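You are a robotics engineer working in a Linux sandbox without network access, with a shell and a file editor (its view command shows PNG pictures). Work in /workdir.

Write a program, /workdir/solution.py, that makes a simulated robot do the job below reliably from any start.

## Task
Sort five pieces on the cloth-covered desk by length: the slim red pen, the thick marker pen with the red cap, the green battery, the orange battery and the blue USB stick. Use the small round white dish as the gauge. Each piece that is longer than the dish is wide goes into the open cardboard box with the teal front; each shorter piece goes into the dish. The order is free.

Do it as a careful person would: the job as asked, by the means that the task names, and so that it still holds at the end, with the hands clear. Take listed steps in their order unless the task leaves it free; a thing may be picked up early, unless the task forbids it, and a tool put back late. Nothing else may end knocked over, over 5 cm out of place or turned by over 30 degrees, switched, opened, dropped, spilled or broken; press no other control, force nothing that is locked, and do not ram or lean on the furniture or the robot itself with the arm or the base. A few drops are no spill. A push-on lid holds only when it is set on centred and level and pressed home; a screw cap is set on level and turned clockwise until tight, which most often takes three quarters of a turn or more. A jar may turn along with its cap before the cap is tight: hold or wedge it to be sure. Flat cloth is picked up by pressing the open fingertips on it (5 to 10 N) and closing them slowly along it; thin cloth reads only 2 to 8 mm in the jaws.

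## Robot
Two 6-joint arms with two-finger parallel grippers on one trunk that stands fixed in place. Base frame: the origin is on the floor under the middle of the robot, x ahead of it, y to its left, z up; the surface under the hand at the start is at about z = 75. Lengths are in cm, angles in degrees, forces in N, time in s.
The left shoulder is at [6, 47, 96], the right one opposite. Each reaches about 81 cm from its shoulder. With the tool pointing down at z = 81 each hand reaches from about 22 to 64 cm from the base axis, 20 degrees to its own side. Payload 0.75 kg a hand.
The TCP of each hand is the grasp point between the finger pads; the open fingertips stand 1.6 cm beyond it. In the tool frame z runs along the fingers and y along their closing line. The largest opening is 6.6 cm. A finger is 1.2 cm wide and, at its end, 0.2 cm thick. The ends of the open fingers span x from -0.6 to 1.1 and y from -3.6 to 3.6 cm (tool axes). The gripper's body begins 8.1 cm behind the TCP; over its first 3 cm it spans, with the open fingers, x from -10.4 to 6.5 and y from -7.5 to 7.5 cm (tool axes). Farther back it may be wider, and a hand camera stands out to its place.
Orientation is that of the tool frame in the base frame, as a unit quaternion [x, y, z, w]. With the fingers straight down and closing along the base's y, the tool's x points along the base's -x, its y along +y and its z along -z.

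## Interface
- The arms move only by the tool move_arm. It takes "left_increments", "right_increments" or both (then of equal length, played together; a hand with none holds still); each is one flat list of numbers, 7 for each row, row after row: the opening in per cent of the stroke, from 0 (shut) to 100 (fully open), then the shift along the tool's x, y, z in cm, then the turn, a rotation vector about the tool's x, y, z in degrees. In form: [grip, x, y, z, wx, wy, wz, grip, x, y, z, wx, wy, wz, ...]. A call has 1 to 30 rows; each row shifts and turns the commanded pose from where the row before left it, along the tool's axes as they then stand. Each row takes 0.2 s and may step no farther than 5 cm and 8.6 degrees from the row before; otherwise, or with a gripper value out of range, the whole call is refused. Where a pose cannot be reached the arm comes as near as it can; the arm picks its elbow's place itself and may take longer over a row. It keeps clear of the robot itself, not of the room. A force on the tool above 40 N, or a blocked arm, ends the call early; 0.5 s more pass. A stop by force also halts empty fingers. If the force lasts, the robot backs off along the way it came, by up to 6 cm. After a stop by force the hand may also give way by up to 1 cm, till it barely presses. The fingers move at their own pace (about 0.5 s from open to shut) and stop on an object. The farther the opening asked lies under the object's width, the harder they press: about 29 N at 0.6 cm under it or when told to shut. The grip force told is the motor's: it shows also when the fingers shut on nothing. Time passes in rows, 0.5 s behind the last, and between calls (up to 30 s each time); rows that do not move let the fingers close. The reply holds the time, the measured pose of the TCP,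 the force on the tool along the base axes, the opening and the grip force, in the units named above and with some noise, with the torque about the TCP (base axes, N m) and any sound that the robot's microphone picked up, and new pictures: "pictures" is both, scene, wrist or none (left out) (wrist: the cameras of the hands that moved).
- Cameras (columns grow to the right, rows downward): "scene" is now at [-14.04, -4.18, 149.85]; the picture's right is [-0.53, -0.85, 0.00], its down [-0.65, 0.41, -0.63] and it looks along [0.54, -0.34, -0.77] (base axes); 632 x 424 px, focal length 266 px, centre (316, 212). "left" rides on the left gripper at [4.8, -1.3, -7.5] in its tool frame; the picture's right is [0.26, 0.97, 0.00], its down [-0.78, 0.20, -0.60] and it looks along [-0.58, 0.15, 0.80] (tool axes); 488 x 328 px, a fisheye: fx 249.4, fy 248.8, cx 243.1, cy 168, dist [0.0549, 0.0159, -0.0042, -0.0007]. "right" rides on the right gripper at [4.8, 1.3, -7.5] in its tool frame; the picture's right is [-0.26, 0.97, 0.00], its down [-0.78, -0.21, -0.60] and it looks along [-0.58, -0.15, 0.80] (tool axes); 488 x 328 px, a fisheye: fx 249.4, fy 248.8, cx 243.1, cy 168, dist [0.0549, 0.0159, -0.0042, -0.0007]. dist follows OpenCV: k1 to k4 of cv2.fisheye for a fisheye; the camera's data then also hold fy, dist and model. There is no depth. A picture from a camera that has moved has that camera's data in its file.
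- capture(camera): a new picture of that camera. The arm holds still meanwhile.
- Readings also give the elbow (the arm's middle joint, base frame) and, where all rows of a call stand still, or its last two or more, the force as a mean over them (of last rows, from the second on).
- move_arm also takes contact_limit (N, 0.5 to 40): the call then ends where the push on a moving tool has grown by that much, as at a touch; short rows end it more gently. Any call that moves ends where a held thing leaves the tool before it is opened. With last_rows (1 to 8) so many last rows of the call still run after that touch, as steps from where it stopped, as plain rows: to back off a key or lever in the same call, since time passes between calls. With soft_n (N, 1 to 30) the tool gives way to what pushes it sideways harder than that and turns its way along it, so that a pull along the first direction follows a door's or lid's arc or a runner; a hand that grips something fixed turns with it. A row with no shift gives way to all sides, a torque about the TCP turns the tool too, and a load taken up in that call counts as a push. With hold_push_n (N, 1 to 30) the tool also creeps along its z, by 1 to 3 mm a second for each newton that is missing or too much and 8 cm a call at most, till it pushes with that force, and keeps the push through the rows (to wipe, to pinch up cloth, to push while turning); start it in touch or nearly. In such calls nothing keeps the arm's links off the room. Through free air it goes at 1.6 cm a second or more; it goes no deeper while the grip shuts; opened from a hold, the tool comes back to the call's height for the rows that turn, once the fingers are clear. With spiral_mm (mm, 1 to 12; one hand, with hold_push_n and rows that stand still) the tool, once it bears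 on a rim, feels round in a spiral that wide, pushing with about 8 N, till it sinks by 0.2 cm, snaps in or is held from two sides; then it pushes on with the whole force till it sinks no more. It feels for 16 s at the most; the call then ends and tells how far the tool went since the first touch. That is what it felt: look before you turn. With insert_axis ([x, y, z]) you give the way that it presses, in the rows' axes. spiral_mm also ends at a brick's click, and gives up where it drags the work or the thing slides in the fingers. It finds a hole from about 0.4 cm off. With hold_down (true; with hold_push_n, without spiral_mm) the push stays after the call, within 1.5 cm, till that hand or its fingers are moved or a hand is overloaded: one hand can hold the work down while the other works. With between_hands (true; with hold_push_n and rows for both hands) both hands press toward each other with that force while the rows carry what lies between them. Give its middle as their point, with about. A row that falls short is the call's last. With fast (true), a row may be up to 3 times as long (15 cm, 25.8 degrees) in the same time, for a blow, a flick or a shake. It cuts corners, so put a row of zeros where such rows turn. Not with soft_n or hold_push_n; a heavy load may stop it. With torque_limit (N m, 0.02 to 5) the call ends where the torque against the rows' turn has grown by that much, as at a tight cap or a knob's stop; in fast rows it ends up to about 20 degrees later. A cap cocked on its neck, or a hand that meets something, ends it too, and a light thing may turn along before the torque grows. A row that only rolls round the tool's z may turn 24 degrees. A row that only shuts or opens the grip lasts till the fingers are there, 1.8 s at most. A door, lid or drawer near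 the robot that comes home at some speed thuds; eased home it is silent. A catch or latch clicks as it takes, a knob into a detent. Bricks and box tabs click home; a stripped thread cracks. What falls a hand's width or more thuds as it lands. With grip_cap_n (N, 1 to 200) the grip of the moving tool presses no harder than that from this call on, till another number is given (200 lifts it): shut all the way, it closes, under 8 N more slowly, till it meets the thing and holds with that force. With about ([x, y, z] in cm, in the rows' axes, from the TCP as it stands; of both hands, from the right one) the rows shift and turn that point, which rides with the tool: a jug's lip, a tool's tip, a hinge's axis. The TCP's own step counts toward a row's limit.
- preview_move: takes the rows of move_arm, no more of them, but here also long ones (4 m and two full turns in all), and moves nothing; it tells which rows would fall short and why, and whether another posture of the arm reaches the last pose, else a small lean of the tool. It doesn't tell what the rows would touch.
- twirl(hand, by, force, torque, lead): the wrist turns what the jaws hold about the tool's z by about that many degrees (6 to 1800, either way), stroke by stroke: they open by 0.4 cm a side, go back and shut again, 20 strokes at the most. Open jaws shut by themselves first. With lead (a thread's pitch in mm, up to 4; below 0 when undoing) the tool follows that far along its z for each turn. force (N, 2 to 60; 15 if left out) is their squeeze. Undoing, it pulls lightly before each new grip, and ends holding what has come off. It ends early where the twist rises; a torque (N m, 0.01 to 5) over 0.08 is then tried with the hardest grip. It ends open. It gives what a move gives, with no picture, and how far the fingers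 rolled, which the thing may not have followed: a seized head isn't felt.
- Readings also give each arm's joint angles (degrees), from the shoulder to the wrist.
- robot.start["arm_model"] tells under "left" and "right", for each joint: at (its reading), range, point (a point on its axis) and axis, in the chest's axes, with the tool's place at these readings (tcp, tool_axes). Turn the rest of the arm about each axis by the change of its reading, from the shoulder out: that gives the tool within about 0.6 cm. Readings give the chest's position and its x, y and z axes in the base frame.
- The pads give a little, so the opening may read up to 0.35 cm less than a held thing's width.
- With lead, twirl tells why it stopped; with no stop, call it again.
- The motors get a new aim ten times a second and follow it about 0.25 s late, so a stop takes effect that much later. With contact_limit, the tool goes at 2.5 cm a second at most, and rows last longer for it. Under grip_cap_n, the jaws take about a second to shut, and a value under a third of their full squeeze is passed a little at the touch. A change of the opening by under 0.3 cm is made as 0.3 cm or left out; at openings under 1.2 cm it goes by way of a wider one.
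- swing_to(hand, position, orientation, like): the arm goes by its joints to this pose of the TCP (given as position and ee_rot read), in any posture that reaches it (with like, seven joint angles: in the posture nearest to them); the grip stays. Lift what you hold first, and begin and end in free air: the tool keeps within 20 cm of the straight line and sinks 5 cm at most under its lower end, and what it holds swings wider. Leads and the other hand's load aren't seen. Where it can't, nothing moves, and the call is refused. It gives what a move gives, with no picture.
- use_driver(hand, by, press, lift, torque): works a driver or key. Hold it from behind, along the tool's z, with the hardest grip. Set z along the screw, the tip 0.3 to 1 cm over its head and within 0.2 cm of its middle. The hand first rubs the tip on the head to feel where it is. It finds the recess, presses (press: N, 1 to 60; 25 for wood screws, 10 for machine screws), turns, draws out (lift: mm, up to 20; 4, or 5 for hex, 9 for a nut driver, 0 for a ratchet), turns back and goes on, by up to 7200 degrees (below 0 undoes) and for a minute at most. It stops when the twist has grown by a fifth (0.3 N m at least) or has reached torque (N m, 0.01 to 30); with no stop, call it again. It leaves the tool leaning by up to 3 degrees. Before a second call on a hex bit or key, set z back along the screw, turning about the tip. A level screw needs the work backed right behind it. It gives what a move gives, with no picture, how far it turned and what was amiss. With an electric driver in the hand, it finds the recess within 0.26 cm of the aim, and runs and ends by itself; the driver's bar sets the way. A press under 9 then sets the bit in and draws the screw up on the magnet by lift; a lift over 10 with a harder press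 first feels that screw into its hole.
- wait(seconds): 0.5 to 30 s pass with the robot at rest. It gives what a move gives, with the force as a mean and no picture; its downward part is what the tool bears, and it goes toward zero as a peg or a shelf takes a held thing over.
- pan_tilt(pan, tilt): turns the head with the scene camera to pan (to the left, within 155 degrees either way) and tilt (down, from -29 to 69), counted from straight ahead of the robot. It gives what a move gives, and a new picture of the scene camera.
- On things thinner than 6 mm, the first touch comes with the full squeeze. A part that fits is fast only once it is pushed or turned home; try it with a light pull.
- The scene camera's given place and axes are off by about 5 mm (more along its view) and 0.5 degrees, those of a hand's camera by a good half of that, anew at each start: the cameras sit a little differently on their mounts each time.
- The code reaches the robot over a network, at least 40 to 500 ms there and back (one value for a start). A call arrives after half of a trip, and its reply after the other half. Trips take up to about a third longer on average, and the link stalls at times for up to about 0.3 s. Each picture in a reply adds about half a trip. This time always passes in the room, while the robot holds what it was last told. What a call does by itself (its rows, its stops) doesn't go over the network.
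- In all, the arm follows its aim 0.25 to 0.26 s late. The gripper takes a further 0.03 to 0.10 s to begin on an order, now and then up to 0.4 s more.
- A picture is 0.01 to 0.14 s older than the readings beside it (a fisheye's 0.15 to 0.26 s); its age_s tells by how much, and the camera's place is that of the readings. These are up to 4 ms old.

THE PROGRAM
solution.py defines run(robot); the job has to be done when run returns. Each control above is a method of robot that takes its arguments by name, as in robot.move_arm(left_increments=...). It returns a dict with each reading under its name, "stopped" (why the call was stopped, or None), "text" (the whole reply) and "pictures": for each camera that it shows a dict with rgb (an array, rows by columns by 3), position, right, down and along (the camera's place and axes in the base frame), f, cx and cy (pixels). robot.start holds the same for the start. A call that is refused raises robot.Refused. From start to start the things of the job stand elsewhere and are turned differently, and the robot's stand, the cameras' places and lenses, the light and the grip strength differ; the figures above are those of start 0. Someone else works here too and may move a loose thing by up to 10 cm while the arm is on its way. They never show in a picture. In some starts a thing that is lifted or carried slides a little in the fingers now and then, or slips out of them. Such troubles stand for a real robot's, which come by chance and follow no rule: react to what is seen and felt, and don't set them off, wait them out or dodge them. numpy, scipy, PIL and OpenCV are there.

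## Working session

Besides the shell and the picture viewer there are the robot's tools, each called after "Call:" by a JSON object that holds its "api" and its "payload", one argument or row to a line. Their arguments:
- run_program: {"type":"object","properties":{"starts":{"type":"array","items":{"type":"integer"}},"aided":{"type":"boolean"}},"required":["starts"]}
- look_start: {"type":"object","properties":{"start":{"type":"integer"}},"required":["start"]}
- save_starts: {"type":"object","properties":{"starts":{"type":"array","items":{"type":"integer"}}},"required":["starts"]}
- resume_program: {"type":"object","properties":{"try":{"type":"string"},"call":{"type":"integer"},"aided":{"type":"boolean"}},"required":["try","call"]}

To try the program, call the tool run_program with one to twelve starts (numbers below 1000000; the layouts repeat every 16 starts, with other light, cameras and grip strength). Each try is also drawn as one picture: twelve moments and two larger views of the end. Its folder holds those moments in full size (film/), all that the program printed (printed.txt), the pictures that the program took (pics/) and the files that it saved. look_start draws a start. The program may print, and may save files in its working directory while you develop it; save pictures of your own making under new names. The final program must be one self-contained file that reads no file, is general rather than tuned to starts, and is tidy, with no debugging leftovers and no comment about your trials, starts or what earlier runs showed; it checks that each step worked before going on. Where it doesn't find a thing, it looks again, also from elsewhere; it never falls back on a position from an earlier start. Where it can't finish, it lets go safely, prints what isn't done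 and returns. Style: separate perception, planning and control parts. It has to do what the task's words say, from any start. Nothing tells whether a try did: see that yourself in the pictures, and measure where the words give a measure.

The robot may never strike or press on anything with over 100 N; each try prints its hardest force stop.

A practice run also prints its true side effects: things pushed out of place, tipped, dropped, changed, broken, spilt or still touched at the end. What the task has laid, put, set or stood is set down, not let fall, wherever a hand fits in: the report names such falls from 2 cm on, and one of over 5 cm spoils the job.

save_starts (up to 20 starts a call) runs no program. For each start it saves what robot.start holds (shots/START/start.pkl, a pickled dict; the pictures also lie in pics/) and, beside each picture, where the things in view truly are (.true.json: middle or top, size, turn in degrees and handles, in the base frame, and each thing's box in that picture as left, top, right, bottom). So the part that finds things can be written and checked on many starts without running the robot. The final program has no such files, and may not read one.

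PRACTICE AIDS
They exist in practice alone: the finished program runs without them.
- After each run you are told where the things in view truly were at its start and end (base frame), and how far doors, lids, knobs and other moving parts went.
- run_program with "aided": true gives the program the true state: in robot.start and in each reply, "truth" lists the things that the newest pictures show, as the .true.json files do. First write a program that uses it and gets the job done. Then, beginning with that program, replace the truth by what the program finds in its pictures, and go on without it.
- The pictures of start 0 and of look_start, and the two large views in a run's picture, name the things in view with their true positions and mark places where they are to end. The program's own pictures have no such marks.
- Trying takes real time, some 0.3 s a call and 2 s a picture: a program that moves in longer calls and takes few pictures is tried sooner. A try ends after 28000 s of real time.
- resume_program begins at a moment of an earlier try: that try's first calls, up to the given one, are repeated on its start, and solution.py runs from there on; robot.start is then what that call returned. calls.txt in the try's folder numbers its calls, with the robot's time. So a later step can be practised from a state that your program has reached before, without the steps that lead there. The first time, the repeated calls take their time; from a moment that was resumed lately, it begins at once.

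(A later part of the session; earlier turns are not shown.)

```bash
cd /workdir && cat src/a_head.py src/b_picture.py
```

```text
"""Sort five pieces on a desk by length, with a round dish as the gauge.

Pieces that are shorter than the dish is wide are laid into the dish; longer ones are turned
upright and lowered into the open box. The program has four parts: perception (pictures to
poses), planning (poses to hand poses and paths), control (paths to calls of the robot) and
the job, which ties them together and checks every step. Lengths are in cm, angles in degrees.
"""
import copy
import itertools
from contextlib import contextmanager
from dataclasses import dataclass, replace
from typing import NamedTuple

import cv2
import numpy as np
from scipy.optimize import least_squares
from scipy.spatial.transform import Rotation

UP = np.array([0.0, 0.0, 1.0])
SIDES = ("left", "right")

# The sizes of the things. Their places are found in the pictures.
DESK_Z, MAT_Z, BOOKS_Z = 75.0, 75.3, 80.0
BOOKS_SIZE = np.array([23.1, 19.4, BOOKS_Z - DESK_Z])
MAT_SIZE = np.array([21.2, 26.2, MAT_Z - DESK_Z])
BOX_SIZE = np.array([13.9, 5.8, 13.7])
RIM_Z = BOOKS_Z + BOX_SIZE[2]
DISH_HEIGHT, DISH_FLOOR, DISH_FLAT = 2.4, 0.4, 0.55

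# The robot's build.
SHOULDERS = {"left": np.array([6.0, 47.0, 96.0]), "right": np.array([6.0, -47.0, 96.0])}
UPPER_ARM, FOREARM, HAND_LENGTH = 30.59, 30.0, 19.97
PLATE_FRONT, PLATE_FOOT, PLATE_TOP = 17.5, 77.5, 83.3
FULL_OPENING = 6.6
TIP, EYE = np.array([0.3, 0.0, 1.75]), np.array([4.8, 0.0, -7.5])
# Sections of one finger in the tool frame: z, its span in x, and its inner and outer face,
# counted from half the opening.
FINGER_SECTIONS = np.array([(1.75, -0.2, 0.85, 0.0, 0.2), (-3.6, -2.1, 2.0, 0.5, 2.4),
                            (-4.3, -2.3, 2.65, 0.6, 2.6), (-5.5, -2.7, 2.65, 0.7, 2.8),
                            (-7.5, -2.2, 2.2, 0.8, 2.8)])


# ======================================================================================
# Geometry. Most functions also take stacks of their arguments.
# ======================================================================================

def norm(v):
    return np.sqrt(np.einsum("...i,...i->...", v, v))


def dot(a, b):
    return np.einsum("...i,...i->...", a, b)


def unit(v):
    return v / np.maximum(norm(v), 1e-9)[..., None]


def vectors(x, y, z):
    return np.stack(np.broadcast_arrays(x, y, z), -1).astype(float)


def level(heading):
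    """The horizontal unit vector with this heading."""
    return vectors(np.cos(np.radians(heading)), np.sin(np.radians(heading)), 0.0)


def heading_of(v):
    return np.degrees(np.arctan2(v[..., 1], v[..., 0]))


def wrapped(angle, period=360.0):
    return (angle + period / 2) % period - period / 2


def ramp(value, low, high):
    return np.clip((value - low) / (high - low), 0.0, 1.0)


def turn(axis, angle):
    """The rotation about the x, y or z axis (0, 1 or 2)."""
    angle = np.radians(np.asarray(angle, float))
    i, j = (axis + 1) % 3, (axis + 2) % 3
    matrix = np.zeros(angle.shape + (3, 3))
    matrix[..., axis, axis] = 1.0
    matrix[..., i, i] = matrix[..., j, j] = np.cos(angle)
    matrix[..., j, i] = np.sin(angle)
    matrix[..., i, j] = -np.sin(angle)
    return matrix


def from_rotvec(rotvec):
    return Rotation.from_rotvec(rotvec, degrees=True).as_matrix()


def to_rotvec(matrix):
    return Rotation.from_matrix(matrix).as_rotvec(degrees=True)


def grid(*values):
    """Every combination of the values, one to a row."""
    return np.stack([axis.ravel() for axis in np.meshgrid(*values, indexing="ij")], 1)


class Pose(NamedTuple):
    """A frame: its origin, and its axes as columns."""
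    position: np.ndarray
    axes: np.ndarray

    def carry(self, points):
        """Points given in this frame, in the base frame."""
        return self.position[..., None, :] + points @ np.swapaxes(self.axes, -1, -2)

    def shifted(self, by):
        return Pose(self.position + by, self.axes)


@dataclass(frozen=True)
class Place:
    """Where a thing is: its middle and the direction of its length. quality tells how well a
    picture agrees with that, and seen what share of the thing's outline the picture can show."""
    middle: np.ndarray
    direction: np.ndarray
    scale: float = 1.0
    quality: float = 0.0
    seen: float = 0.0

    def local(self, points):
        """The points in the thing's level frame: along it, to its left, and up."""
        return (points - self.middle) @ turn(2, heading_of(self.direction))

    def shifted(self, by):
        return replace(self, middle=self.middle + by)


def outside(*excesses):
    """The signed distance from a box, given by how far a point exceeds it along each axis."""
    excesses = np.broadcast_arrays(*excesses)
    return (np.sqrt(sum(np.maximum(excess, 0.0) ** 2 for excess in excesses))
            + np.minimum(np.maximum.reduce(excesses), 0.0))


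def beside(place, size, points):
    """The signed horizontal distance from the footprint of a rectangular thing."""
    local = place.local(points)
    return outside(np.abs(local[..., 0]) - size[0] / 2, np.abs(local[..., 1]) - size[1] / 2)


def finger_points(opening, steps):
    """Corners of both fingers in the tool frame, as [..., finger, section, corner, xyz]."""
    z = np.linspace(FINGER_SECTIONS[0, 0], FINGER_SECTIONS[-1, 0], steps)
    x0, x1, y0, y1 = (np.interp(-z, -FINGER_SECTIONS[:, 0], column)
                      for column in FINGER_SECTIONS.T[1:])
    half = np.asarray(opening, float)[..., None] / 2
    one = np.stack([vectors(x, y + half, z) for x, y in itertools.product((x0, x1), (y0, y1))], -2)
    return np.stack([one, one * [1, -1, 1]], -4)


def best_of(merit, start, spread, low=-np.inf, high=np.inf, count=120, rounds=8):
    """Maximises merit, a function of a stack of parameter rows, by the cross-entropy method."""
    random = np.random.default_rng(0)
    best, spread = np.array(start, float), np.array(spread, float)
    mean, scatter = best, np.eye(len(best))
    for _ in range(rounds):
        noise = random.standard_normal((count, len(best))) @ np.linalg.cholesky(scatter).T
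        candidates = np.clip(np.vstack([best, mean, mean + noise * spread]), low, high)
        values = merit(candidates)
        elite = candidates[np.argsort(-values)[:count // 8]]
        best = elite[0]
        offsets = (elite - 0.5 * (mean + elite.mean(0))) / np.maximum(spread, 1e-9)
        mean, scatter = elite.mean(0), 0.1 * scatter + offsets.T @ offsets / len(elite)
    return best, float(values.max())


# ======================================================================================
# Perception: pictures
# ======================================================================================

def in_work_area(points):
    x, y = points[..., 0], points[..., 1]
    return (x > 12.0) & (x < 80.0) & (np.abs(y) < 50.0)


def colour_map(image, name):
    """For each pixel of a white-balanced image, how surely it has the colour, from 0 to 1."""
    red, green, blue = np.moveaxis(image, -1, 0)
    top = image.max(-1)
    chroma = top - image.min(-1)
    saturation = chroma / (top + 0.06)
    hue = np.degrees(np.arctan2(np.sqrt(3.0) * (green - blue), 2 * red - green - blue))
    if name == "light":
        return np.log(image.mean(-1) + 0.05)
    if name == "pale":
        return np.log(image.min(-1) + 0.05)
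    if name == "cool":
        return np.log((green + 0.02) / (red + 0.02))
    if name == "white":
        return ramp(saturation, 0.3, 0.18) * ramp(top, 0.25, 0.5)
    if name == "black":
        return ramp(top, 0.36, 0.24) * ramp(chroma, 0.12, 0.06)
    middle, sure, doubtful, pale, rich, strong = {
        "red": (0, 14, 24, 0.08, 0.2, 0.17), "orange": (33, 12, 20, 0.25, 0.45, 0.36),
        "green": (130, 25, 42, 0.1, 0.25, 0.22), "blue": (222, 16, 26, 0.1, 0.28, 0.26),
        "teal": (194, 13, 22, 0.2, 0.42, 0.1), "card": (45, 16, 30, 0.07, 0.2, 0.04),
        "cover": (200, 35, 55, 0.04, 0.14, 0.08)}[name]
    return (ramp(np.abs(wrapped(hue - middle)), doubtful, sure) * ramp(saturation, pale, rich)
            * ramp(chroma, 0.25 * strong, strong))


def white_of(pixels):
    """The colour of the cloth: the commonest tint among the bright, nearly grey pixels."""
    pixels = pixels[(pixels.min(1) > 50) & (pixels.max(1) < 250)]
    tints = np.log(pixels[:, [0, 2]] / pixels[:, [1]])
    white = np.array([170.0, 160.0, 147.0])
    for spread in ([0.22, 0.17], [0.12, 0.12], [0.1, 0.1]):
        near = norm((tints - np.log(white[[0, 2]] / white[1])) / spread) < 1.0
        grey = pixels[near & (tints[:, 0] - tints[:, 1] > -0.1)]
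        if len(grey) > 100:
            white = np.median(grey[grey[:, 1] >= np.median(grey[:, 1])], axis=0)
    return white


class Picture:
    """One picture, its camera, and which of its pixels are free of the robot itself."""

    def __init__(self, data, shift=0.0):
        self.rgb = cv2.GaussianBlur(np.asarray(data["rgb"], np.float32)[..., :3], (0, 0), 0.6)
        self.position = np.array(data["position"], float) + shift
        axes = np.array([data["right"], data["down"], data["along"]], float).T
        self.axes = Rotation.from_matrix(axes).as_matrix()
        self.focal = np.array([data["f"], data.get("fy", data["f"])], float)
        self.centre = np.array([data["cx"], data["cy"]], float) - 0.5
        self.dist = data.get("dist")
        self.free = np.pad(np.ones(np.array(self.rgb.shape[:2]) - 2, np.float32), 1)
        pixels = grid(*(np.arange(0, size, 3) for size in self.rgb.shape[1::-1]))
        columns, rows = pixels[in_work_area(self.on_level(pixels, DESK_Z))].T
        self.white = white_of(self.rgb[rows, columns])
        self.leeway, self._maps = 0.25, {}

    def coarse(self):
        """The same picture, more forgiving of outlines that are a little out of place."""
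        other = copy.copy(self)
        other.leeway = 0.6
        return other

    def turned(self, rotvec, pivot):
        """The same picture, with its camera turned about a point."""
        other, rotation = copy.copy(self), from_rotvec(rotvec)
        other.position = pivot + rotation @ (self.position - pivot)
        other.axes = rotation @ self.axes
        return other

    def _bent(self, angle):
        return angle * np.polyval([*self.dist[::-1], 1.0], angle ** 2)

    def project(self, points):
        local = (points - self.position) @ self.axes
        side, depth = local[..., :2], local[..., 2:]
        if self.dist is None:
            return self.centre + self.focal * side / np.maximum(depth, 1e-3)
        radius = np.maximum(norm(side), 1e-9)[..., None]
        angle = np.minimum(np.arctan2(radius, depth), 1.6)
        return self.centre + self.focal * side / radius * self._bent(angle)

    def on_level(self, pixels, z):
        """Where the pixels' rays meet the horizontal plane at z."""
        side = (np.asarray(pixels, float) - self.centre) / self.focal
        radius = np.maximum(norm(side), 1e-9)[..., None]
        if self.dist is None:
            angle = np.arctan(radius)
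        else:
            table = np.linspace(0.0, 1.6, 400)
            angle = np.interp(radius, self._bent(table), table)
        rays = np.concatenate([side / radius * np.sin(angle), np.cos(angle)], -1) @ self.axes.T
        return self.position + rays * (z - self.position[2]) / np.minimum(rays[..., 2:], -1e-3)

    def map(self, name):
        if name == "free":
            return self.free
        if name not in self._maps:
            self._maps[name] = colour_map(self.rgb / self.white, name).astype(np.float32)
        return self._maps[name]

    def sample(self, name, pixels):
        """A map's values at the pixels; 0 outside the picture."""
        flat = np.clip(pixels, -9, 9999).reshape(-1, pixels.shape[-2], 2).astype(np.float32)
        return cv2.remap(self.map(name), flat, None, cv2.INTER_LINEAR).reshape(pixels.shape[:-1])

    def without(self, groups, margin, only=True):
        """The same picture with the hull of each group of points marked as hidden."""
        mask = np.zeros(self.free.shape, np.uint8)
        for points in groups:
            ahead = points[unit(points - self.position) @ self.axes[:, 2] > 0.15]
            if len(ahead):
                cv2.fillConvexPoly(mask, cv2.convexHull(np.rint(self.project(ahead)).astype(np.int32)), 1)
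        brush = cv2.getStructuringElement(cv2.MORPH_ELLIPSE, (2 * margin + 1, 2 * margin + 1))
        other = copy.copy(self)
        other.free = self.free * ~((cv2.dilate(mask, brush) > 0) & only)
        return other

    def without_fingers(self, hand, opening):
        """Hides the hand's own fingers: the dark grey pixels near where they have to be."""
        fingers = hand.carry(finger_points(opening, 12).reshape(-1, 3)).reshape(2, -1, 4, 3)
        dark = (self.rgb.max(-1) < 105) & (np.ptp(self.rgb, axis=-1) < 26)
        dark = cv2.morphologyEx(dark.astype(np.uint8), cv2.MORPH_OPEN, np.ones((3, 3)))
        return self.without([finger[i:i + 2].reshape(-1, 3) for finger in fingers for i in range(11)],
                            12, only=cv2.dilate(dark, np.ones((3, 3))) > 0)

    def blobs(self, colour):
        """The pixels of each connected patch of a colour."""
        mask = (self.map(colour) * self.free > 0.45).astype(np.uint8)
        count, labels, stats, _ = cv2.connectedComponentsWithStats(
            cv2.morphologyEx(mask, cv2.MORPH_CLOSE, np.ones((3, 3))))
        return [np.argwhere(labels == label)[:, ::-1].astype(float)
                for label in range(1, count) if stats[label, cv2.CC_STAT_AREA] >= 8]

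    def astride(self, edge, inward, depth=np.inf):
        """Pixels just inside and just outside an outline, and whether both can be seen. They
        lie at several distances from it, so that agreement peaks sharply."""
        strides = np.resize([0.45, 1.0, 0.7], edge.shape[-2])
        reach = (strides * (self.leeway + 1.5 * norm(edge - self.position) / self.focal[0]))[..., None]
        inner = self.project(edge + inward * np.minimum(reach, depth))
        outer = self.project(edge - inward * reach)
        return inner, outer, np.minimum(self.sample("free", inner), self.sample("free", outer))

    def step(self, name, inner, outer):
        return self.sample(name, inner) - self.sample(name, outer)
```

```bash
cd /workdir && cat src/c_shapes.py
```

```text
# ======================================================================================
# Perception: what the things look like, and how they are found
# ======================================================================================

class Shape:
    """Something that is found by laying its outline over a picture.

    probes(picture, middles, directions, scales) gives, for a stack of candidate places, how well
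    each probe on the outline agrees, whether it can be seen, and its weight. guesses(picture,
    books) gives rough places that are worth a closer fit.
    """

    def merit(self, picture, middles, directions, scales):
        agreement, seen, weights = self.probes(picture, middles, directions, scales)
        return (agreement * seen + 0.25 * (1.0 - seen)) @ weights / weights.sum()

    def judged(self, picture, place):
        """The place with its quality: the agreement of the seen probes, less if they are few."""
        agreement, seen, weights = self.probes(
            picture, place.middle[None], place.direction[None], np.array([place.scale]))
        share, total = np.average([seen[0], (agreement * seen)[0]], axis=1, weights=weights)
        return replace(place, quality=total / max(share, 0.6), seen=share)

    def fit(self, picture, guess, reach=0.8, swing=10.0, stretch=0.0):
        """The level place near a guess that agrees best with the picture."""
        def places(rows):
            return vectors(rows[..., 0], rows[..., 1], guess.middle[2]), level(rows[..., 2]), rows[..., 3]

        start = [*guess.middle[:2], heading_of(guess.direction), 1.0]
        row, _ = best_of(lambda rows: self.merit(picture, *places(rows)), start,
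                         [reach, reach, swing, stretch], count=80)
        return self.judged(picture, Place(*places(row)))

    def find(self, picture, books=None, near=None, within=np.inf, allowed=in_work_area):
        """The best place in the picture, or None. near is where it was last known to be."""
        guesses = [guess for guess in self.guesses(picture, books) if allowed(guess.middle)]
        guesses += [] if near is None else [near]

        def distance(place):
            return 0.0 if near is None else norm(place.middle - near.middle)

        def rank(place):
            return (place.quality - 0.25) * max(place.seen, 0.6) - 0.004 * min(distance(place), 30.0)

        guesses = [self.judged(picture, guess) for guess in guesses if distance(guess) < within + 3]
        fits = [self.fit(picture, guess) for guess in sorted(guesses, key=rank)[-4:]]
        fits = [fit for fit in fits if fit.quality >= self.good_enough and distance(fit) < within]
        return max(fits, key=rank, default=None)


class Band(NamedTuple):
    """A coloured stretch of a piece, measured along it from its middle."""
    colour: str
    start: float
    end: float
    radius: float
    weight: float = 1.0


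class Piece(Shape):
    """A rod with coloured bands. The first band is the one that catches the eye. marks tell the
    ends apart: each is a shiny spot, a duller one that mirrors it, and a weight."""

    def __init__(self, name, length, width, height, *bands, marks=(), good_enough=0.55):
        self.name, self.length, self.width, self.height = name, length, width, height
        self.bands, self.marks, self.good_enough = bands, marks, good_enough

    def axis(self, middle, direction, count=7):
        """Points along the piece, such that balls of its width around them fill it."""
        half = (self.length - self.height) / 2
        return middle[..., None, :] + direction[..., None, :] * np.linspace(-half, half, count)[:, None]

    def probes(self, picture, middles, directions, scales):
        parts, directions = [], directions[:, None]
        for colour, start, end, radius, weight in self.bands:
            stations = np.linspace(start, end, 9)
            spine = middles[:, None] + directions * (scales[:, None] * stations)[..., None]
            rays = unit(spine - picture.position)
            across = unit(np.cross(directions, rays))
            edges = [spine[:, 1:-1] + sign * radius * across[:, 1:-1] for sign in (1, -1)]
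            inward = [-sign * across[:, 1:-1] for sign in (1, -1)]
            for index, sign in ((0, -1), (8, 1)):
                ray = rays[:, [index]]
                away = dot(sign * directions, ray)[..., None]
                outward = unit(sign * directions - away * ray)
                is_end_face = abs(stations[index]) >= self.length / 2
                bulge = 0.45 * self.height * (np.abs(away) if is_end_face else away)
                edges.append(spine[:, [index]] + bulge * outward
                             + across[:, [index]] * radius * np.array([[-0.3], [0.0], [0.3]]))
                inward.append(np.repeat(-outward, 3, axis=1))
            inner, outer, seen = picture.astride(np.hstack(edges), np.hstack(inward), radius)
            inside = picture.sample(colour, inner)
            crisp = inside * np.tanh(np.abs(picture.step("light", inner, outer)) / 0.25)
            if colour in ("white", "black"):
                agreement = inside - 0.6 + 0.6 * crisp
            else:
                agreement = 0.65 * (inside - picture.sample(colour, outer)) + 0.35 * crisp
            parts.append((agreement, seen, weight * np.r_[np.ones(14), np.full(6, 1.5)]))
        for *stations, weight in self.marks:
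            station, ahead, aside = grid(stations, np.linspace(-0.5, 0.5, 5), [-0.25, 0.0, 0.25]).T[..., None]
            spots = middles[:, None] + directions * (scales[:, None, None] * station + ahead)
            pixels = picture.project(spots + aside * unit(np.cross(directions, spots - picture.position)))
            shiny, dull = picture.sample("pale", pixels).reshape(len(middles), 2, -1).max(-1).T[..., None]
            seen = picture.sample("free", pixels).min(-1, keepdims=True)
            agreement = parts[0][0].mean(-1, keepdims=True) * np.tanh((shiny - dull) / 0.2)
            parts.append((agreement, seen, np.array([weight * parts[0][2].sum()])))
        return [np.concatenate(part, -1) for part in zip(*parts)]

    def guesses(self, picture, books):
        """From patches of the first band's colour, leaving out what may be the books' coloured sides."""
        band, guesses = self.bands[0], []
        for pixels in picture.blobs(band.colour):
            points = picture.on_level(pixels, BOOKS_Z + self.height / 2)
            if beside(books, BOOKS_SIZE, points.mean(0)) > 0.0:
                points = picture.on_level(pixels, MAT_Z + self.height / 2)
                points = points[beside(books, BOOKS_SIZE, points) > 1.3]
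            if len(points) < 8:
                continue
            centre = points.mean(0)
            variances, ways = np.linalg.eigh(np.cov(points[:, :2].T))
            width, length = np.sqrt(12.0 * np.maximum(variances, 0.0))
            full = band.end - band.start
            if 0.3 * full < length < 1.5 * full and width < 2 * band.radius + 2.5:
                spare = max(full - length, 0.0) / 2
                for sign, slide in itertools.product((1, -1), (0.0, spare, -spare)[:3 if spare > 0.6 else 1]):
                    direction = sign * np.append(ways[:, 1], 0.0)
                    middle = centre - direction * ((band.start + band.end) / 2 + slide)
                    guesses.append(Place(middle, direction))
        return guesses

    def fit_in_hand(self, picture, hand, hold):
        """Where the piece lies between the fingers. Both holds are places in the tool frame."""
        pivot = hold.middle + hold.direction * dot(TIP - hold.middle, hold.direction)

        def holds(rows):
            slide, swing, deeper, aside, askew = rows.T
            direction = turn(1, swing) @ unit(hold.direction + np.radians(askew)[:, None] * [0, 1, 0])[..., None]
            direction = direction[..., 0]
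            along = dot(hold.middle - pivot, hold.direction) + slide
            return pivot + vectors(0.0, aside, deeper) + direction * along[:, None], direction

        def merit(rows):
            middles, directions = holds(rows)
            unlikely = ((rows / [4.0, 60.0, 1.2, 1.0, 10.0]) ** 2).sum(1)
            return self.merit(picture, hand.carry(middles), directions @ hand.axes.T,
                              np.ones(len(rows))) - 0.15 * unlikely

        row, _ = max((best_of(merit, [0.0, swing, 0.0, 0.0, 0.0], [1.0, 12.0, 0.3, 0.2, 1.5], count=160, rounds=10)
                      for swing in (0.0, 25.0, 55.0, -25.0)), key=lambda result: result[1])
        middles, directions = holds(row[None])
        seen = self.judged(picture, Place(hand.carry(middles)[0], hand.axes @ directions[0]))
        return Place(middles[0], directions[0], quality=seen.quality)


class Outline(Shape):
    """Straight edges of a level thing: colour, two ends, and the way to the colour's side."""

    def __init__(self, name, edges, good_enough):
        self.name, self.edges, self.good_enough = name, edges, good_enough

    def contrast(self, picture, colour, inner, outer, from_outside):
        return picture.step(colour, inner, outer)

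    def probes(self, picture, middles, directions, scales):
        frames, parts = Pose(middles, turn(2, heading_of(directions))), []
        for colour, start, end, inside in self.edges:
            start, end, inside = np.array([start, end, inside], float)
            edge = frames.carry(start + np.linspace(0.06, 0.94, 15)[:, None] * (end - start))
            across = unit(np.cross((frames.axes @ (end - start))[:, None], edge - picture.position))
            inside = (frames.axes @ inside)[:, None]
            inner, outer, seen = picture.astride(edge, across * np.sign(dot(across, inside))[..., None])
            agreement = self.contrast(picture, colour, inner, outer, dot(inside, edge - picture.position) > 0.0)
            parts.append((agreement, seen, np.full(15, norm(end - start))))
        return [np.concatenate(part, -1) for part in zip(*parts)]


class Box(Outline):
    """The box by its teal front. Its place is the middle of its rim, with the front to its left."""

    def __init__(self):
        x, y = BOX_SIZE[:2] / 2
        super().__init__("box", [("teal", (-x, y, 0), (x, y, 0), (0, 0, -1)),
                                 ("teal", (-x, y, 0), (-x, y, -8), (1, 0, 0)),
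                                 ("teal", (x, y, 0), (x, y, -8), (-1, 0, 0))], 0.32)

    def guesses(self, picture, books):
        guesses = []
        for pixels in picture.blobs("teal"):
            front = picture.on_level(pixels.mean(0), RIM_Z - 5.0)
            area = len(pixels) * (norm(front - picture.position) / picture.focal[0]) ** 2
            if area > 15.0:
                for heading, back in grid([60.0, 75.0, 90.0, 105.0, 120.0], np.arange(-2.0, 2.1)):
                    middle = front + 5.0 * UP + (BOX_SIZE[1] / 2 + back) * level(heading - 90.0)
                    guesses.append(Place(middle, level(heading)))
        return guesses


class Rim(Outline):
    """The box as a hand sees it from above: an opening lined with brown card."""

    def __init__(self):
        x, y = BOX_SIZE[:2] / 2
        super().__init__("rim", [("card", (-x, y, 0), (x, y, 0), (0, -1, 0)),
                                 ("shade", (-x, y, 0), (-x, -y, 0), (1, 0, 0)),
                                 ("shade", (x, y, 0), (x, -y, 0), (-1, 0, 0))], 0.38)

    def contrast(self, picture, colour, inner, outer, from_outside):
        """The end walls are brown on both faces: there, the shade of the inside tells."""
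        lining = picture.step("card", inner, outer)
        if colour == "card":
            return lining
        shade = np.tanh(picture.step("light", outer, inner) / 0.3)
        return np.where(from_outside, shade * picture.sample("card", outer), np.maximum(lining, np.abs(shade)))

    def around(self, picture, box):
        fits = [self.fit(picture, box.shifted(shift), reach=0.8, swing=4.0)
                for shift in grid([-1.2, 1.2], [-1.5, 0.0, 1.5], 0.0)]
        best = max(fits, key=lambda fit: fit.quality - 0.01 * norm(fit.middle - box.middle) ** 2)
        return best if best.quality >= self.good_enough else None


class Books(Outline):
    """The books that the box stands on. Their place is the middle of the top cover."""

    def __init__(self):
        x, y, thickness = BOOKS_SIZE / 2
        super().__init__("books", [("cover", (-x, y, -thickness), (x, y, -thickness), (0, 0, 1)),
                                   ("cover", (-x, -y, 0), (x, -y, 0), (0, 1, 0)),
                                   ("cover", (x, -y, 0), (x, y, 0), (-1, 0, 0)),
                                   ("cover", (-x, -y, 0), (-x, y, 0), (1, 0, 0))], 0.28)

    def under(self, picture, box):
        """The books around the box's foot. Where their edges are faint, they are taken to be centred on it."""
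        guess = Place(vectors(*box.middle[:2], BOOKS_Z), box.direction)
        place = self.fit(picture, self.fit(picture, guess, reach=2.5, swing=4.0), swing=2.0)
        return place if place.quality >= self.good_enough else guess


class Mat(Outline):
    """The black mat: ground that is known to be free of other things."""

    def __init__(self):
        corners = np.array([(1, 1, 0), (-1, 1, 0), (-1, -1, 0), (1, -1, 0)]) * MAT_SIZE / 2
        super().__init__("mat", [("black", a, b, -a - b)
                                 for a, b in zip(corners, np.roll(corners, 1, 0))], 0.4)

    def guesses(self, picture, books):
        middles = grid(np.arange(22.0, 66.0, 0.7), np.arange(-35.0, 35.0, 0.7), MAT_Z)
        directions = np.broadcast_to(books.direction, middles.shape)
        merits = self.merit(picture, middles, directions, np.ones(len(middles)))
        return [Place(middle, books.direction) for middle in middles[np.argsort(-merits)[:3]]]


class Dish(Shape):
    """A ring with a sharp edge, white inside, and of a cooler white than the cloth around it."""
    name, length, good_enough = "dish", 11.0, 0.5

    def probes(self, picture, middles, directions, scales):
        outward = level(np.arange(0.0, 360.0, 9.0))
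        edge = middles[:, None] + outward * (scales * 0.49 * self.length)[:, None, None]
        inner, outer, seen = picture.astride(edge, -outward)
        middle = (inner + outer) / 2
        tangent = unit(np.roll(middle, 1, -2) - np.roll(middle, -1, -2))
        tangent *= np.abs(dot(tangent[..., ::-1] * [1, -1], inner - middle))[..., None]
        across, along = picture.step("light", inner, outer), picture.step("light", middle + tangent, middle - tangent)
        sharp = (np.where(across > 0.0, 1.0, 0.5) * across ** 2 - along ** 2) / (across ** 2 + along ** 2 + 0.035 ** 2)
        wall, cloth = picture.project(edge - 0.9 * outward), picture.project(edge + 1.2 * outward)
        white = picture.sample("white", wall)
        plain = white * seen * picture.sample("white", cloth)
        cooler = (picture.step("cool", wall, cloth) * plain).sum(-1) / (plain.sum(-1) + 2.0)
        return white * sharp * (0.7 + 0.3 * ramp(cooler, 0.004, 0.014))[:, None], seen, np.ones(len(outward))

    def guesses(self, picture, books):
        middles = grid(np.arange(22.0, 78.0, 0.7), np.arange(-42.0, 42.0, 0.7), DESK_Z + DISH_HEIGHT)
        middles = middles[picture.sample("white", picture.project(middles)) > 0.0]
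        middles = middles[beside(books, BOOKS_SIZE, middles) > 0.4 * self.length]
        if not len(middles):
            return []
        merits, guesses = self.merit(picture.coarse(), middles, None, np.ones(len(middles))), []
        for _ in range(5):
            guesses.append(Place(middles[merits.argmax()], level(0.0)))
            merits[norm(middles - guesses[-1].middle) < 3.0] = -np.inf
        return guesses


BOX, BOOKS, MAT, DISH = Box(), Books(), Mat(), Dish()
RIM = Rim()
PIECES = (
    Piece("blue USB stick", 5.4, 1.9, 1.0, Band("blue", -2.7, 1.5, 0.98), Band("white", 1.6, 2.7, 0.6, 0.25)),
    Piece("green battery", 5.0, 1.4, 1.4, Band("green", -2.35, 2.35, 0.7)),
    Piece("orange battery", 5.0, 1.4, 1.4, Band("orange", -2.35, 2.35, 0.7)),
    Piece("slim red pen", 14.2, 1.05, 1.05, Band("red", -6.3, 1.95, 0.53),
          Band("black", 2.0, 5.3, 0.5, 0.15), Band("white", 5.3, 6.9, 0.28, 0.12),
          marks=[(-6.8, 2.45, 0.2), (-1.35, -3.0, 0.1)], good_enough=0.62),
    Piece("thick marker pen", 13.5, 1.65, 1.7, Band("red", 2.5, 6.75, 0.9), Band("red", -6.75, -5.9, 0.8, 0.5),
          Band("white", -5.9, 2.3, 0.82, 0.4)),
)
```

```bash
cd /workdir && cat src/d_scene.py src/e_model.py
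```

```text
# ======================================================================================
# Perception: the scene
# ======================================================================================

class View(NamedTuple):
    """A picture of a hand's camera, and where the motors read the hand to be."""
    picture: Picture
    hand: Pose

    def twisted(self, twist):
        return self.picture.turned(twist, self.hand.position)


class Scene:
    """Where the things are, and the lengths that were measured of them. shift is what has to be
    added to the head camera's given place; by_head holds the things last seen by that camera."""

    def __init__(self):
        self.places, self.lengths, self.by_head, self.ruled_out = {}, {}, set(), []
        self.shift, self.shift_doubt = np.zeros(3), 1.2

    def knows_layout(self):
        return all(shape in self.places for shape in (BOX, BOOKS, MAT, DISH))

    def length_of(self, shape):
        return float(np.median(self.lengths[shape]))

    def note(self, shape, place, by_head=False):
        if place is not None:
            self.places[shape] = place
            (self.by_head.add if by_head else self.by_head.discard)(shape)
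        return place

    def forget(self, shape):
        self.places.pop(shape, None)
        self.by_head.discard(shape)

    def rule_out(self, piece):
        """The piece's place has proved wrong or useless: the head camera is no longer believed there."""
        self.ruled_out.append((piece, self.places[piece].middle))
        self.forget(piece)

    def with_moved(self, shapes, by):
        other = copy.copy(self)
        other.places = {shape: place.shifted(by) if shape in shapes else place
                        for shape, place in self.places.items()}
        return other

    def on_cloth(self, points):
        """Whether the points lie on the part of the desk that the job takes up."""
        around_dish = norm(points - self.places[DISH].middle) < 9.0 if DISH in self.places else False
        around_mat = beside(self.places[MAT], MAT_SIZE, points) < 9.5
        around_books = beside(self.places[BOOKS].shifted([0.0, 6.0, 0.0]), BOOKS_SIZE + [0.0, 2.0, 0.0], points) < 10.0
        return in_work_area(points) & (around_dish | around_mat | around_books)

    def in_dish(self, piece):
        place = self.places.get(piece)
        return place is not None and norm((place.middle - self.places[DISH].middle)[:2]) < 0.38 * DISH.length

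    def find(self, shape, picture, near=None, within=np.inf):
        """Looks for the dish or a piece outside the box, and measures it."""
        box, (x, y, z) = self.places[BOX], BOX_SIZE / 2
        frame = Pose(box.middle, turn(2, heading_of(box.direction)))
        picture = picture.without([frame.carry(grid([-x, 0.0, x], [-y, y], [2.0 - 2 * z, -z, 0.0])),
                                   frame.carry(grid([-x, 0.0, x], [-y, -3 * y], 0.5))], 0)
        near, allowed = near or self.places.get(shape), self.on_cloth
        if shape is DISH:
            within, allowed = min(within, 13.0), in_work_area
        place = shape.find(picture, self.places[BOOKS], near, within, allowed)
        if place is not None and (place.seen > 0.7 or shape not in self.lengths):
            scale = shape.fit(picture, place, 0.3, 3.0, stretch=0.08).scale
            self.lengths.setdefault(shape, []).append(scale * shape.length)
        return place

    def refresh(self, shape, picture):
        """Looks for a thing in a picture of the head camera. A thing whose last place is hidden
        is taken to be still there."""
        last = self.places.get(shape)
        if last is not None and shape.judged(picture, last).seen < 0.87 * last.seen:
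            return None
        if shape in (BOX, MAT):
            place = shape.find(picture, self.places.get(BOOKS), last)
        else:
            place = self.find(shape, picture)
        least_seen = 0.6 if shape in PIECES or last is None else 0.87 * last.seen
        if place is None or place.seen < least_seen or any(
                piece is shape and norm(middle - place.middle) < 2.5 for piece, middle in self.ruled_out):
            return None
        return self.note(shape, place, by_head=True)

    def survey(self, picture, pieces):
        """Takes in a picture of the head camera and returns the pieces that it shows."""
        if self.refresh(BOX, picture) and BOOKS not in self.places:
            self.note(BOOKS, BOOKS.under(picture, self.places[BOX]), True)
        if BOOKS in self.places:
            self.refresh(MAT, picture)
        if MAT not in self.places:
            return []
        self.refresh(DISH, picture)
        return [piece for piece in pieces if self.refresh(piece, picture)]


class Registration:
    """Estimates two errors of the robot's senses from things that several pictures show: the
    twist of a hand against its readings, and the shift of the head camera."""

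    def __init__(self, scene, twist):
        self.scene, self.twist, self.tracks = scene, twist, {}
        self.expected = np.r_[twist, scene.shift[:2], 0.0]
        self.doubts = np.r_[3.0, 3.0, 3.0, scene.shift_doubt, scene.shift_doubt, 0.5]

    def add(self, view, places):
        """Takes in the places that a view gave under the twist so far. Moves the scene by the
        change of the shift, and returns the new twist."""
        picture, scene = view.twisted(self.twist), self.scene
        for shape, place in places.items():
            if place is not None:
                self.tracks.setdefault(shape, []).append((view, picture.project(place.middle), place.middle))
        x = least_squares(self._misfits, self.expected).x
        change = vectors(x[3], x[4], 0.0) - scene.shift
        scene.places, scene.shift = scene.with_moved(scene.by_head, change).places, scene.shift + change
        if any(len(track) > 2 and shape in scene.by_head for shape, track in self.tracks.items()):
            scene.shift_doubt = 0.3
        self.twist = x[:3]
        return self.twist

    def _misfits(self, x):
        rows, scene = [(x - self.expected) / self.doubts], self.scene
        for shape, track in self.tracks.items():
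            spots = [(view.twisted(x[:3]).on_level(pixel, middle[2] + x[5])[:2],
                      0.012 * norm(middle - view.picture.position)) for view, pixel, middle in track]
            if shape in scene.by_head:
                spots.append(((scene.places[shape].middle - scene.shift)[:2] + x[3:5], 0.4))
            rows += [np.arcsinh((a - b) / np.hypot(doubt_a, doubt_b))
                     for (a, doubt_a), (b, doubt_b) in itertools.combinations(spots, 2)]
        return np.concatenate(rows)


def coloured_area(picture, colour, points, cell):
    """How many square cm of a colour are seen over a grid of points."""
    pixels = picture.project(points)
    return float((picture.sample(colour, pixels) * picture.sample("free", pixels)).sum()) * cell ** 2


def shows_in_dish(picture, piece, dish):
    offsets, band = grid(np.arange(-5.0, 5.0, 0.2), np.arange(-5.0, 5.0, 0.2), -1.0), piece.bands[0]
    area = coloured_area(picture, band.colour, dish.middle + offsets[norm(offsets[:, :2]) < 4.8], 0.2)
    return area > 0.6 * band.radius * (band.end - band.start)


def area_in_box(picture, piece, box):
    x, y = BOX_SIZE[:2] / 2
    frame = Pose(box.middle, turn(2, heading_of(box.direction)))
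    points = frame.carry(grid(np.arange(-x, x, 0.15), np.arange(-y, y, 0.15), 0.0))
    return coloured_area(picture, piece.bands[0].colour, points, 0.15)


# ======================================================================================
# Planning: the arm, and what is in its way
# ======================================================================================

def tool_axes(heading, tilt=0.0, roll=0.0):
    """Fingers down and the camera facing the heading; then the fingers tilted toward the
    heading and rolled about it."""
    return turn(2, heading) @ turn(0, roll) @ turn(1, 180.0 - np.asarray(tilt, float))


def wrist_offset(side, pose):
    return pose.position - HAND_LENGTH * pose.axes[..., 2] - SHOULDERS[side]


def joints_of(side, pose):
    """Waist, lean of upper arm and forearm from the vertical, and the wrist's three angles."""
    wrist = wrist_offset(side, pose)
    reach = np.clip(norm(wrist), 5.0, UPPER_ARM + FOREARM)
    waist, lean = heading_of(wrist), np.degrees(np.arccos(unit(wrist)[..., 2]))

    def corner(own, other):
        return np.degrees(np.arccos(np.clip((own ** 2 + reach ** 2 - other ** 2) / (2 * own * reach), -1, 1)))

    upper, fore = lean - corner(UPPER_ARM, FOREARM), lean + corner(FOREARM, UPPER_ARM)
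    m = np.swapaxes(turn(2, waist) @ turn(1, fore), -1, -2) @ pose.axes
    angles = np.degrees([np.arctan2(m[..., 1, 2], m[..., 0, 2]), np.arccos(np.clip(m[..., 2, 2], -1, 1)),
                         np.arctan2(m[..., 2, 1], -m[..., 2, 0])])
    return np.stack([waist, upper, fore, *angles], -1)


def links_of(side, joints):
    """The elbow, the wrist and the tool's pose at these joint angles."""
    waist, upper, fore, swivel, bend, spin = np.moveaxis(joints, -1, 0)
    elbow = SHOULDERS[side] + UPPER_ARM * (turn(2, waist) @ turn(1, upper))[..., 2]
    forearm = turn(2, waist) @ turn(1, fore)
    wrist = elbow + FOREARM * forearm[..., 2]
    axes = forearm @ turn(2, swivel) @ turn(1, bend) @ turn(2, spin)
    return elbow, wrist, Pose(wrist + HAND_LENGTH * axes[..., 2], axes)


def joint_slack(side, pose):
    """How far, in degrees, a pose stays from the joints' limits and from singular postures."""
    _, upper, _, swivel, bend, spin = np.moveaxis(joints_of(side, pose), -1, 0)
    stretch = UPPER_ARM + FOREARM - norm(wrist_offset(side, pose))
    camera_off_forearm = np.maximum(88.0 - bend, 112.0 - np.abs(spin))
    return np.minimum.reduce([80.5 - upper, 5.0 * (stretch - 0.7), (bend - 12.0) / 2, 123.0 - bend,
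                              170.0 - np.abs(swivel), 170.0 - np.abs(spin), camera_off_forearm])


def hand_balls():
    """Balls (x, y, z, radius) in the tool frame that cover the hand behind the fingers."""
    rail = grid([-1.3, 1.6], np.linspace(-6.7, 6.7, 8), [-8.6, -10.4], 1.15)
    front_camera = grid(5.4, [-1.3, 1.3], [-8.1, -10.0], 1.4)
    rear_camera = grid([-9.2, -6.0], [-2.8, 0.0, 2.8], [-10.2, -12.5], 1.4)
    motor = grid(0.0, 0.0, [-13.0, -16.5, -20.0], 3.6)
    return np.vstack([rail, front_camera, rear_camera, motor])


HAND_BALLS = hand_balls()
# Balls along the forearm: distance from the wrist, and radius.
FOREARM_BALLS = np.array([(4.0, 3.9), (7.0, 4.3), (10.0, 4.3), (14.0, 2.8), (17.0, 2.5),
                          (20.0, 2.5), (23.0, 2.5), (27.0, 3.0)])


class Obstacles:
    """Distances from the things of a scene, leaving out the piece that is being handled."""
    CLUTTER_Z = DESK_Z + 4.0

    def __init__(self, scene, handled=None):
        self.box, self.books, self.mat, self.dish = (scene.places[shape] for shape in (BOX, BOOKS, MAT, DISH))
        self.lid = self.box.shifted(BOX_SIZE[1] * level(heading_of(self.box.direction) - 90.0))
        self.back = max(self.dish.middle[0] + DISH.length / 2, self.books.middle[0] + 18.0) + 4.0
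        self.pieces = [(piece, scene.places[piece]) for piece in PIECES
                       if piece is not handled and piece in scene.places]

    def from_fixtures(self, points):
        """From the robot's plate, books, box and lid, and the unknown back of the desk."""
        x, z = points[..., 0], points[..., 2]
        return np.minimum.reduce([
            outside(x - PLATE_FRONT, z - PLATE_TOP), self.back - x,
            outside(beside(self.books, BOOKS_SIZE, points), z - BOOKS_Z),
            outside(beside(self.box, BOX_SIZE, points), z - RIM_Z),
            outside(beside(self.lid, BOX_SIZE, points), z - RIM_Z - 1.2)])

    def from_dish(self, points, doubt=0.0):
        """From the dish, with its inner slope taken to be nearer to the middle by doubt."""
        radius, rim = norm((points - self.dish.middle)[..., :2]), DISH.length / 2
        run, rise = rim * (1.0 - DISH_FLAT), DISH_HEIGHT - DISH_FLOOR
        above = points[..., 2] - DESK_Z - DISH_FLOOR
        slope = (above * run - (radius + doubt - rim + run) * rise) / np.hypot(run, rise)
        return np.where(radius < rim, np.minimum(above, np.maximum(slope, above - rise)),
                        outside(radius - rim, above - rise))

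    def from_pieces(self, points):
        nearest = np.full(points.shape[:-1], 50.0)
        for piece, place in self.pieces:
            excess = np.abs(place.local(points)) - np.array([piece.length, piece.width, piece.height]) / 2
            nearest = np.minimum(nearest, outside(*np.moveaxis(excess, -1, 0)))
        return nearest

    def overlap(self, points, radius):
        """How far discs around the points reach over the pieces, seen from above."""
        return sum((np.maximum(radius - beside(place, (piece.length, piece.width), points), 0.0)
                    for piece, place in self.pieces), np.zeros(points.shape[:-1]))

    def from_clutter(self, points):
        """From low things that may stand anywhere off the mat."""
        z = points[..., 2]
        return np.minimum(outside(-beside(self.mat, MAT_SIZE, points), z - self.CLUTTER_Z), z - MAT_Z - 1.5)

    def from_all(self, points):
        return np.minimum.reduce([self.from_fixtures(points), self.from_dish(points), self.from_clutter(points)])

    def hazard(self, points):
        """Roughly how likely a piece that fell from these points is to be lost: off the desk's
        front, which is just before the mat, or among the things beside the mat and the books."""
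        x, y, z = np.moveaxis(points, -1, 0)
        inside = np.minimum.reduce([x - self.mat.middle[0] + MAT_SIZE[1] / 2 + 1.5,
                                    self.mat.middle[1] + MAT_SIZE[0] / 2 + 8.0 - y,
                                    y - self.books.middle[1] + BOOKS_SIZE[0] / 2 + 4.0])
        return np.exp(-np.maximum(inside, 0.0) / (0.3 * (z - DESK_Z) + 0.5))

    def in_sight(self, picture, spots):
        """Whether a camera sees the spots, each with some of the ground around it."""
        around = spots[:, None] + 2.0 * level(np.arange(0.0, 360.0, 60.0))
        lines = spots[:, None] + np.arange(1.0, 30.0)[:, None] * unit(picture.position - spots)[:, None]
        return ((picture.sample("free", picture.project(around)).mean(-1) > 0.9)
                & (self.from_fixtures(lines).min(-1) > 0.5))

    def arm_room(self, side, pose):
        """The least distance of hand and forearm, less what is uncertain about their places."""
        elbow, wrist, _ = links_of(side, joints_of(side, pose))
        forearm = wrist[..., None, :] + unit(elbow - wrist)[..., None, :] * FOREARM_BALLS[:, :1]
        radii = np.r_[HAND_BALLS[:, 3] + 0.03 * norm(HAND_BALLS[:, :3]), FOREARM_BALLS[:, 1] + 0.6]
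        balls = np.concatenate([pose.carry(HAND_BALLS[:, :3]), forearm], -2)
        return (self.from_all(balls) - radii).min(-1)


def fingers_at(pose, opening):
    points = finger_points(opening, 9)
    return pose.carry(points.reshape(*points.shape[:-4], -1, 3))


def robot_hulls(side, pose, opening):
    """Groups of points whose hulls cover the plate and one arm."""
    elbow, wrist, _ = links_of(side, joints_of(side, pose))
    around = np.vstack([np.eye(3), -np.eye(3)])
    hand = pose.carry(HAND_BALLS[:, :3])[:, None] + around * HAND_BALLS[:, 3, None, None]
    return [grid([0.0, PLATE_FRONT], [-60.0, 60.0], [PLATE_FOOT, PLATE_TOP]), hand.reshape(-1, 3),
            fingers_at(pose, opening), np.vstack([wrist + 4.5 * around, elbow + 4.0 * around]),
            np.vstack([SHOULDERS[side] + 5.0 * around, elbow + 4.0 * around])]


def held_points(piece, hold, pose):
    return pose.carry(piece.axis(hold.middle, hold.direction))
```

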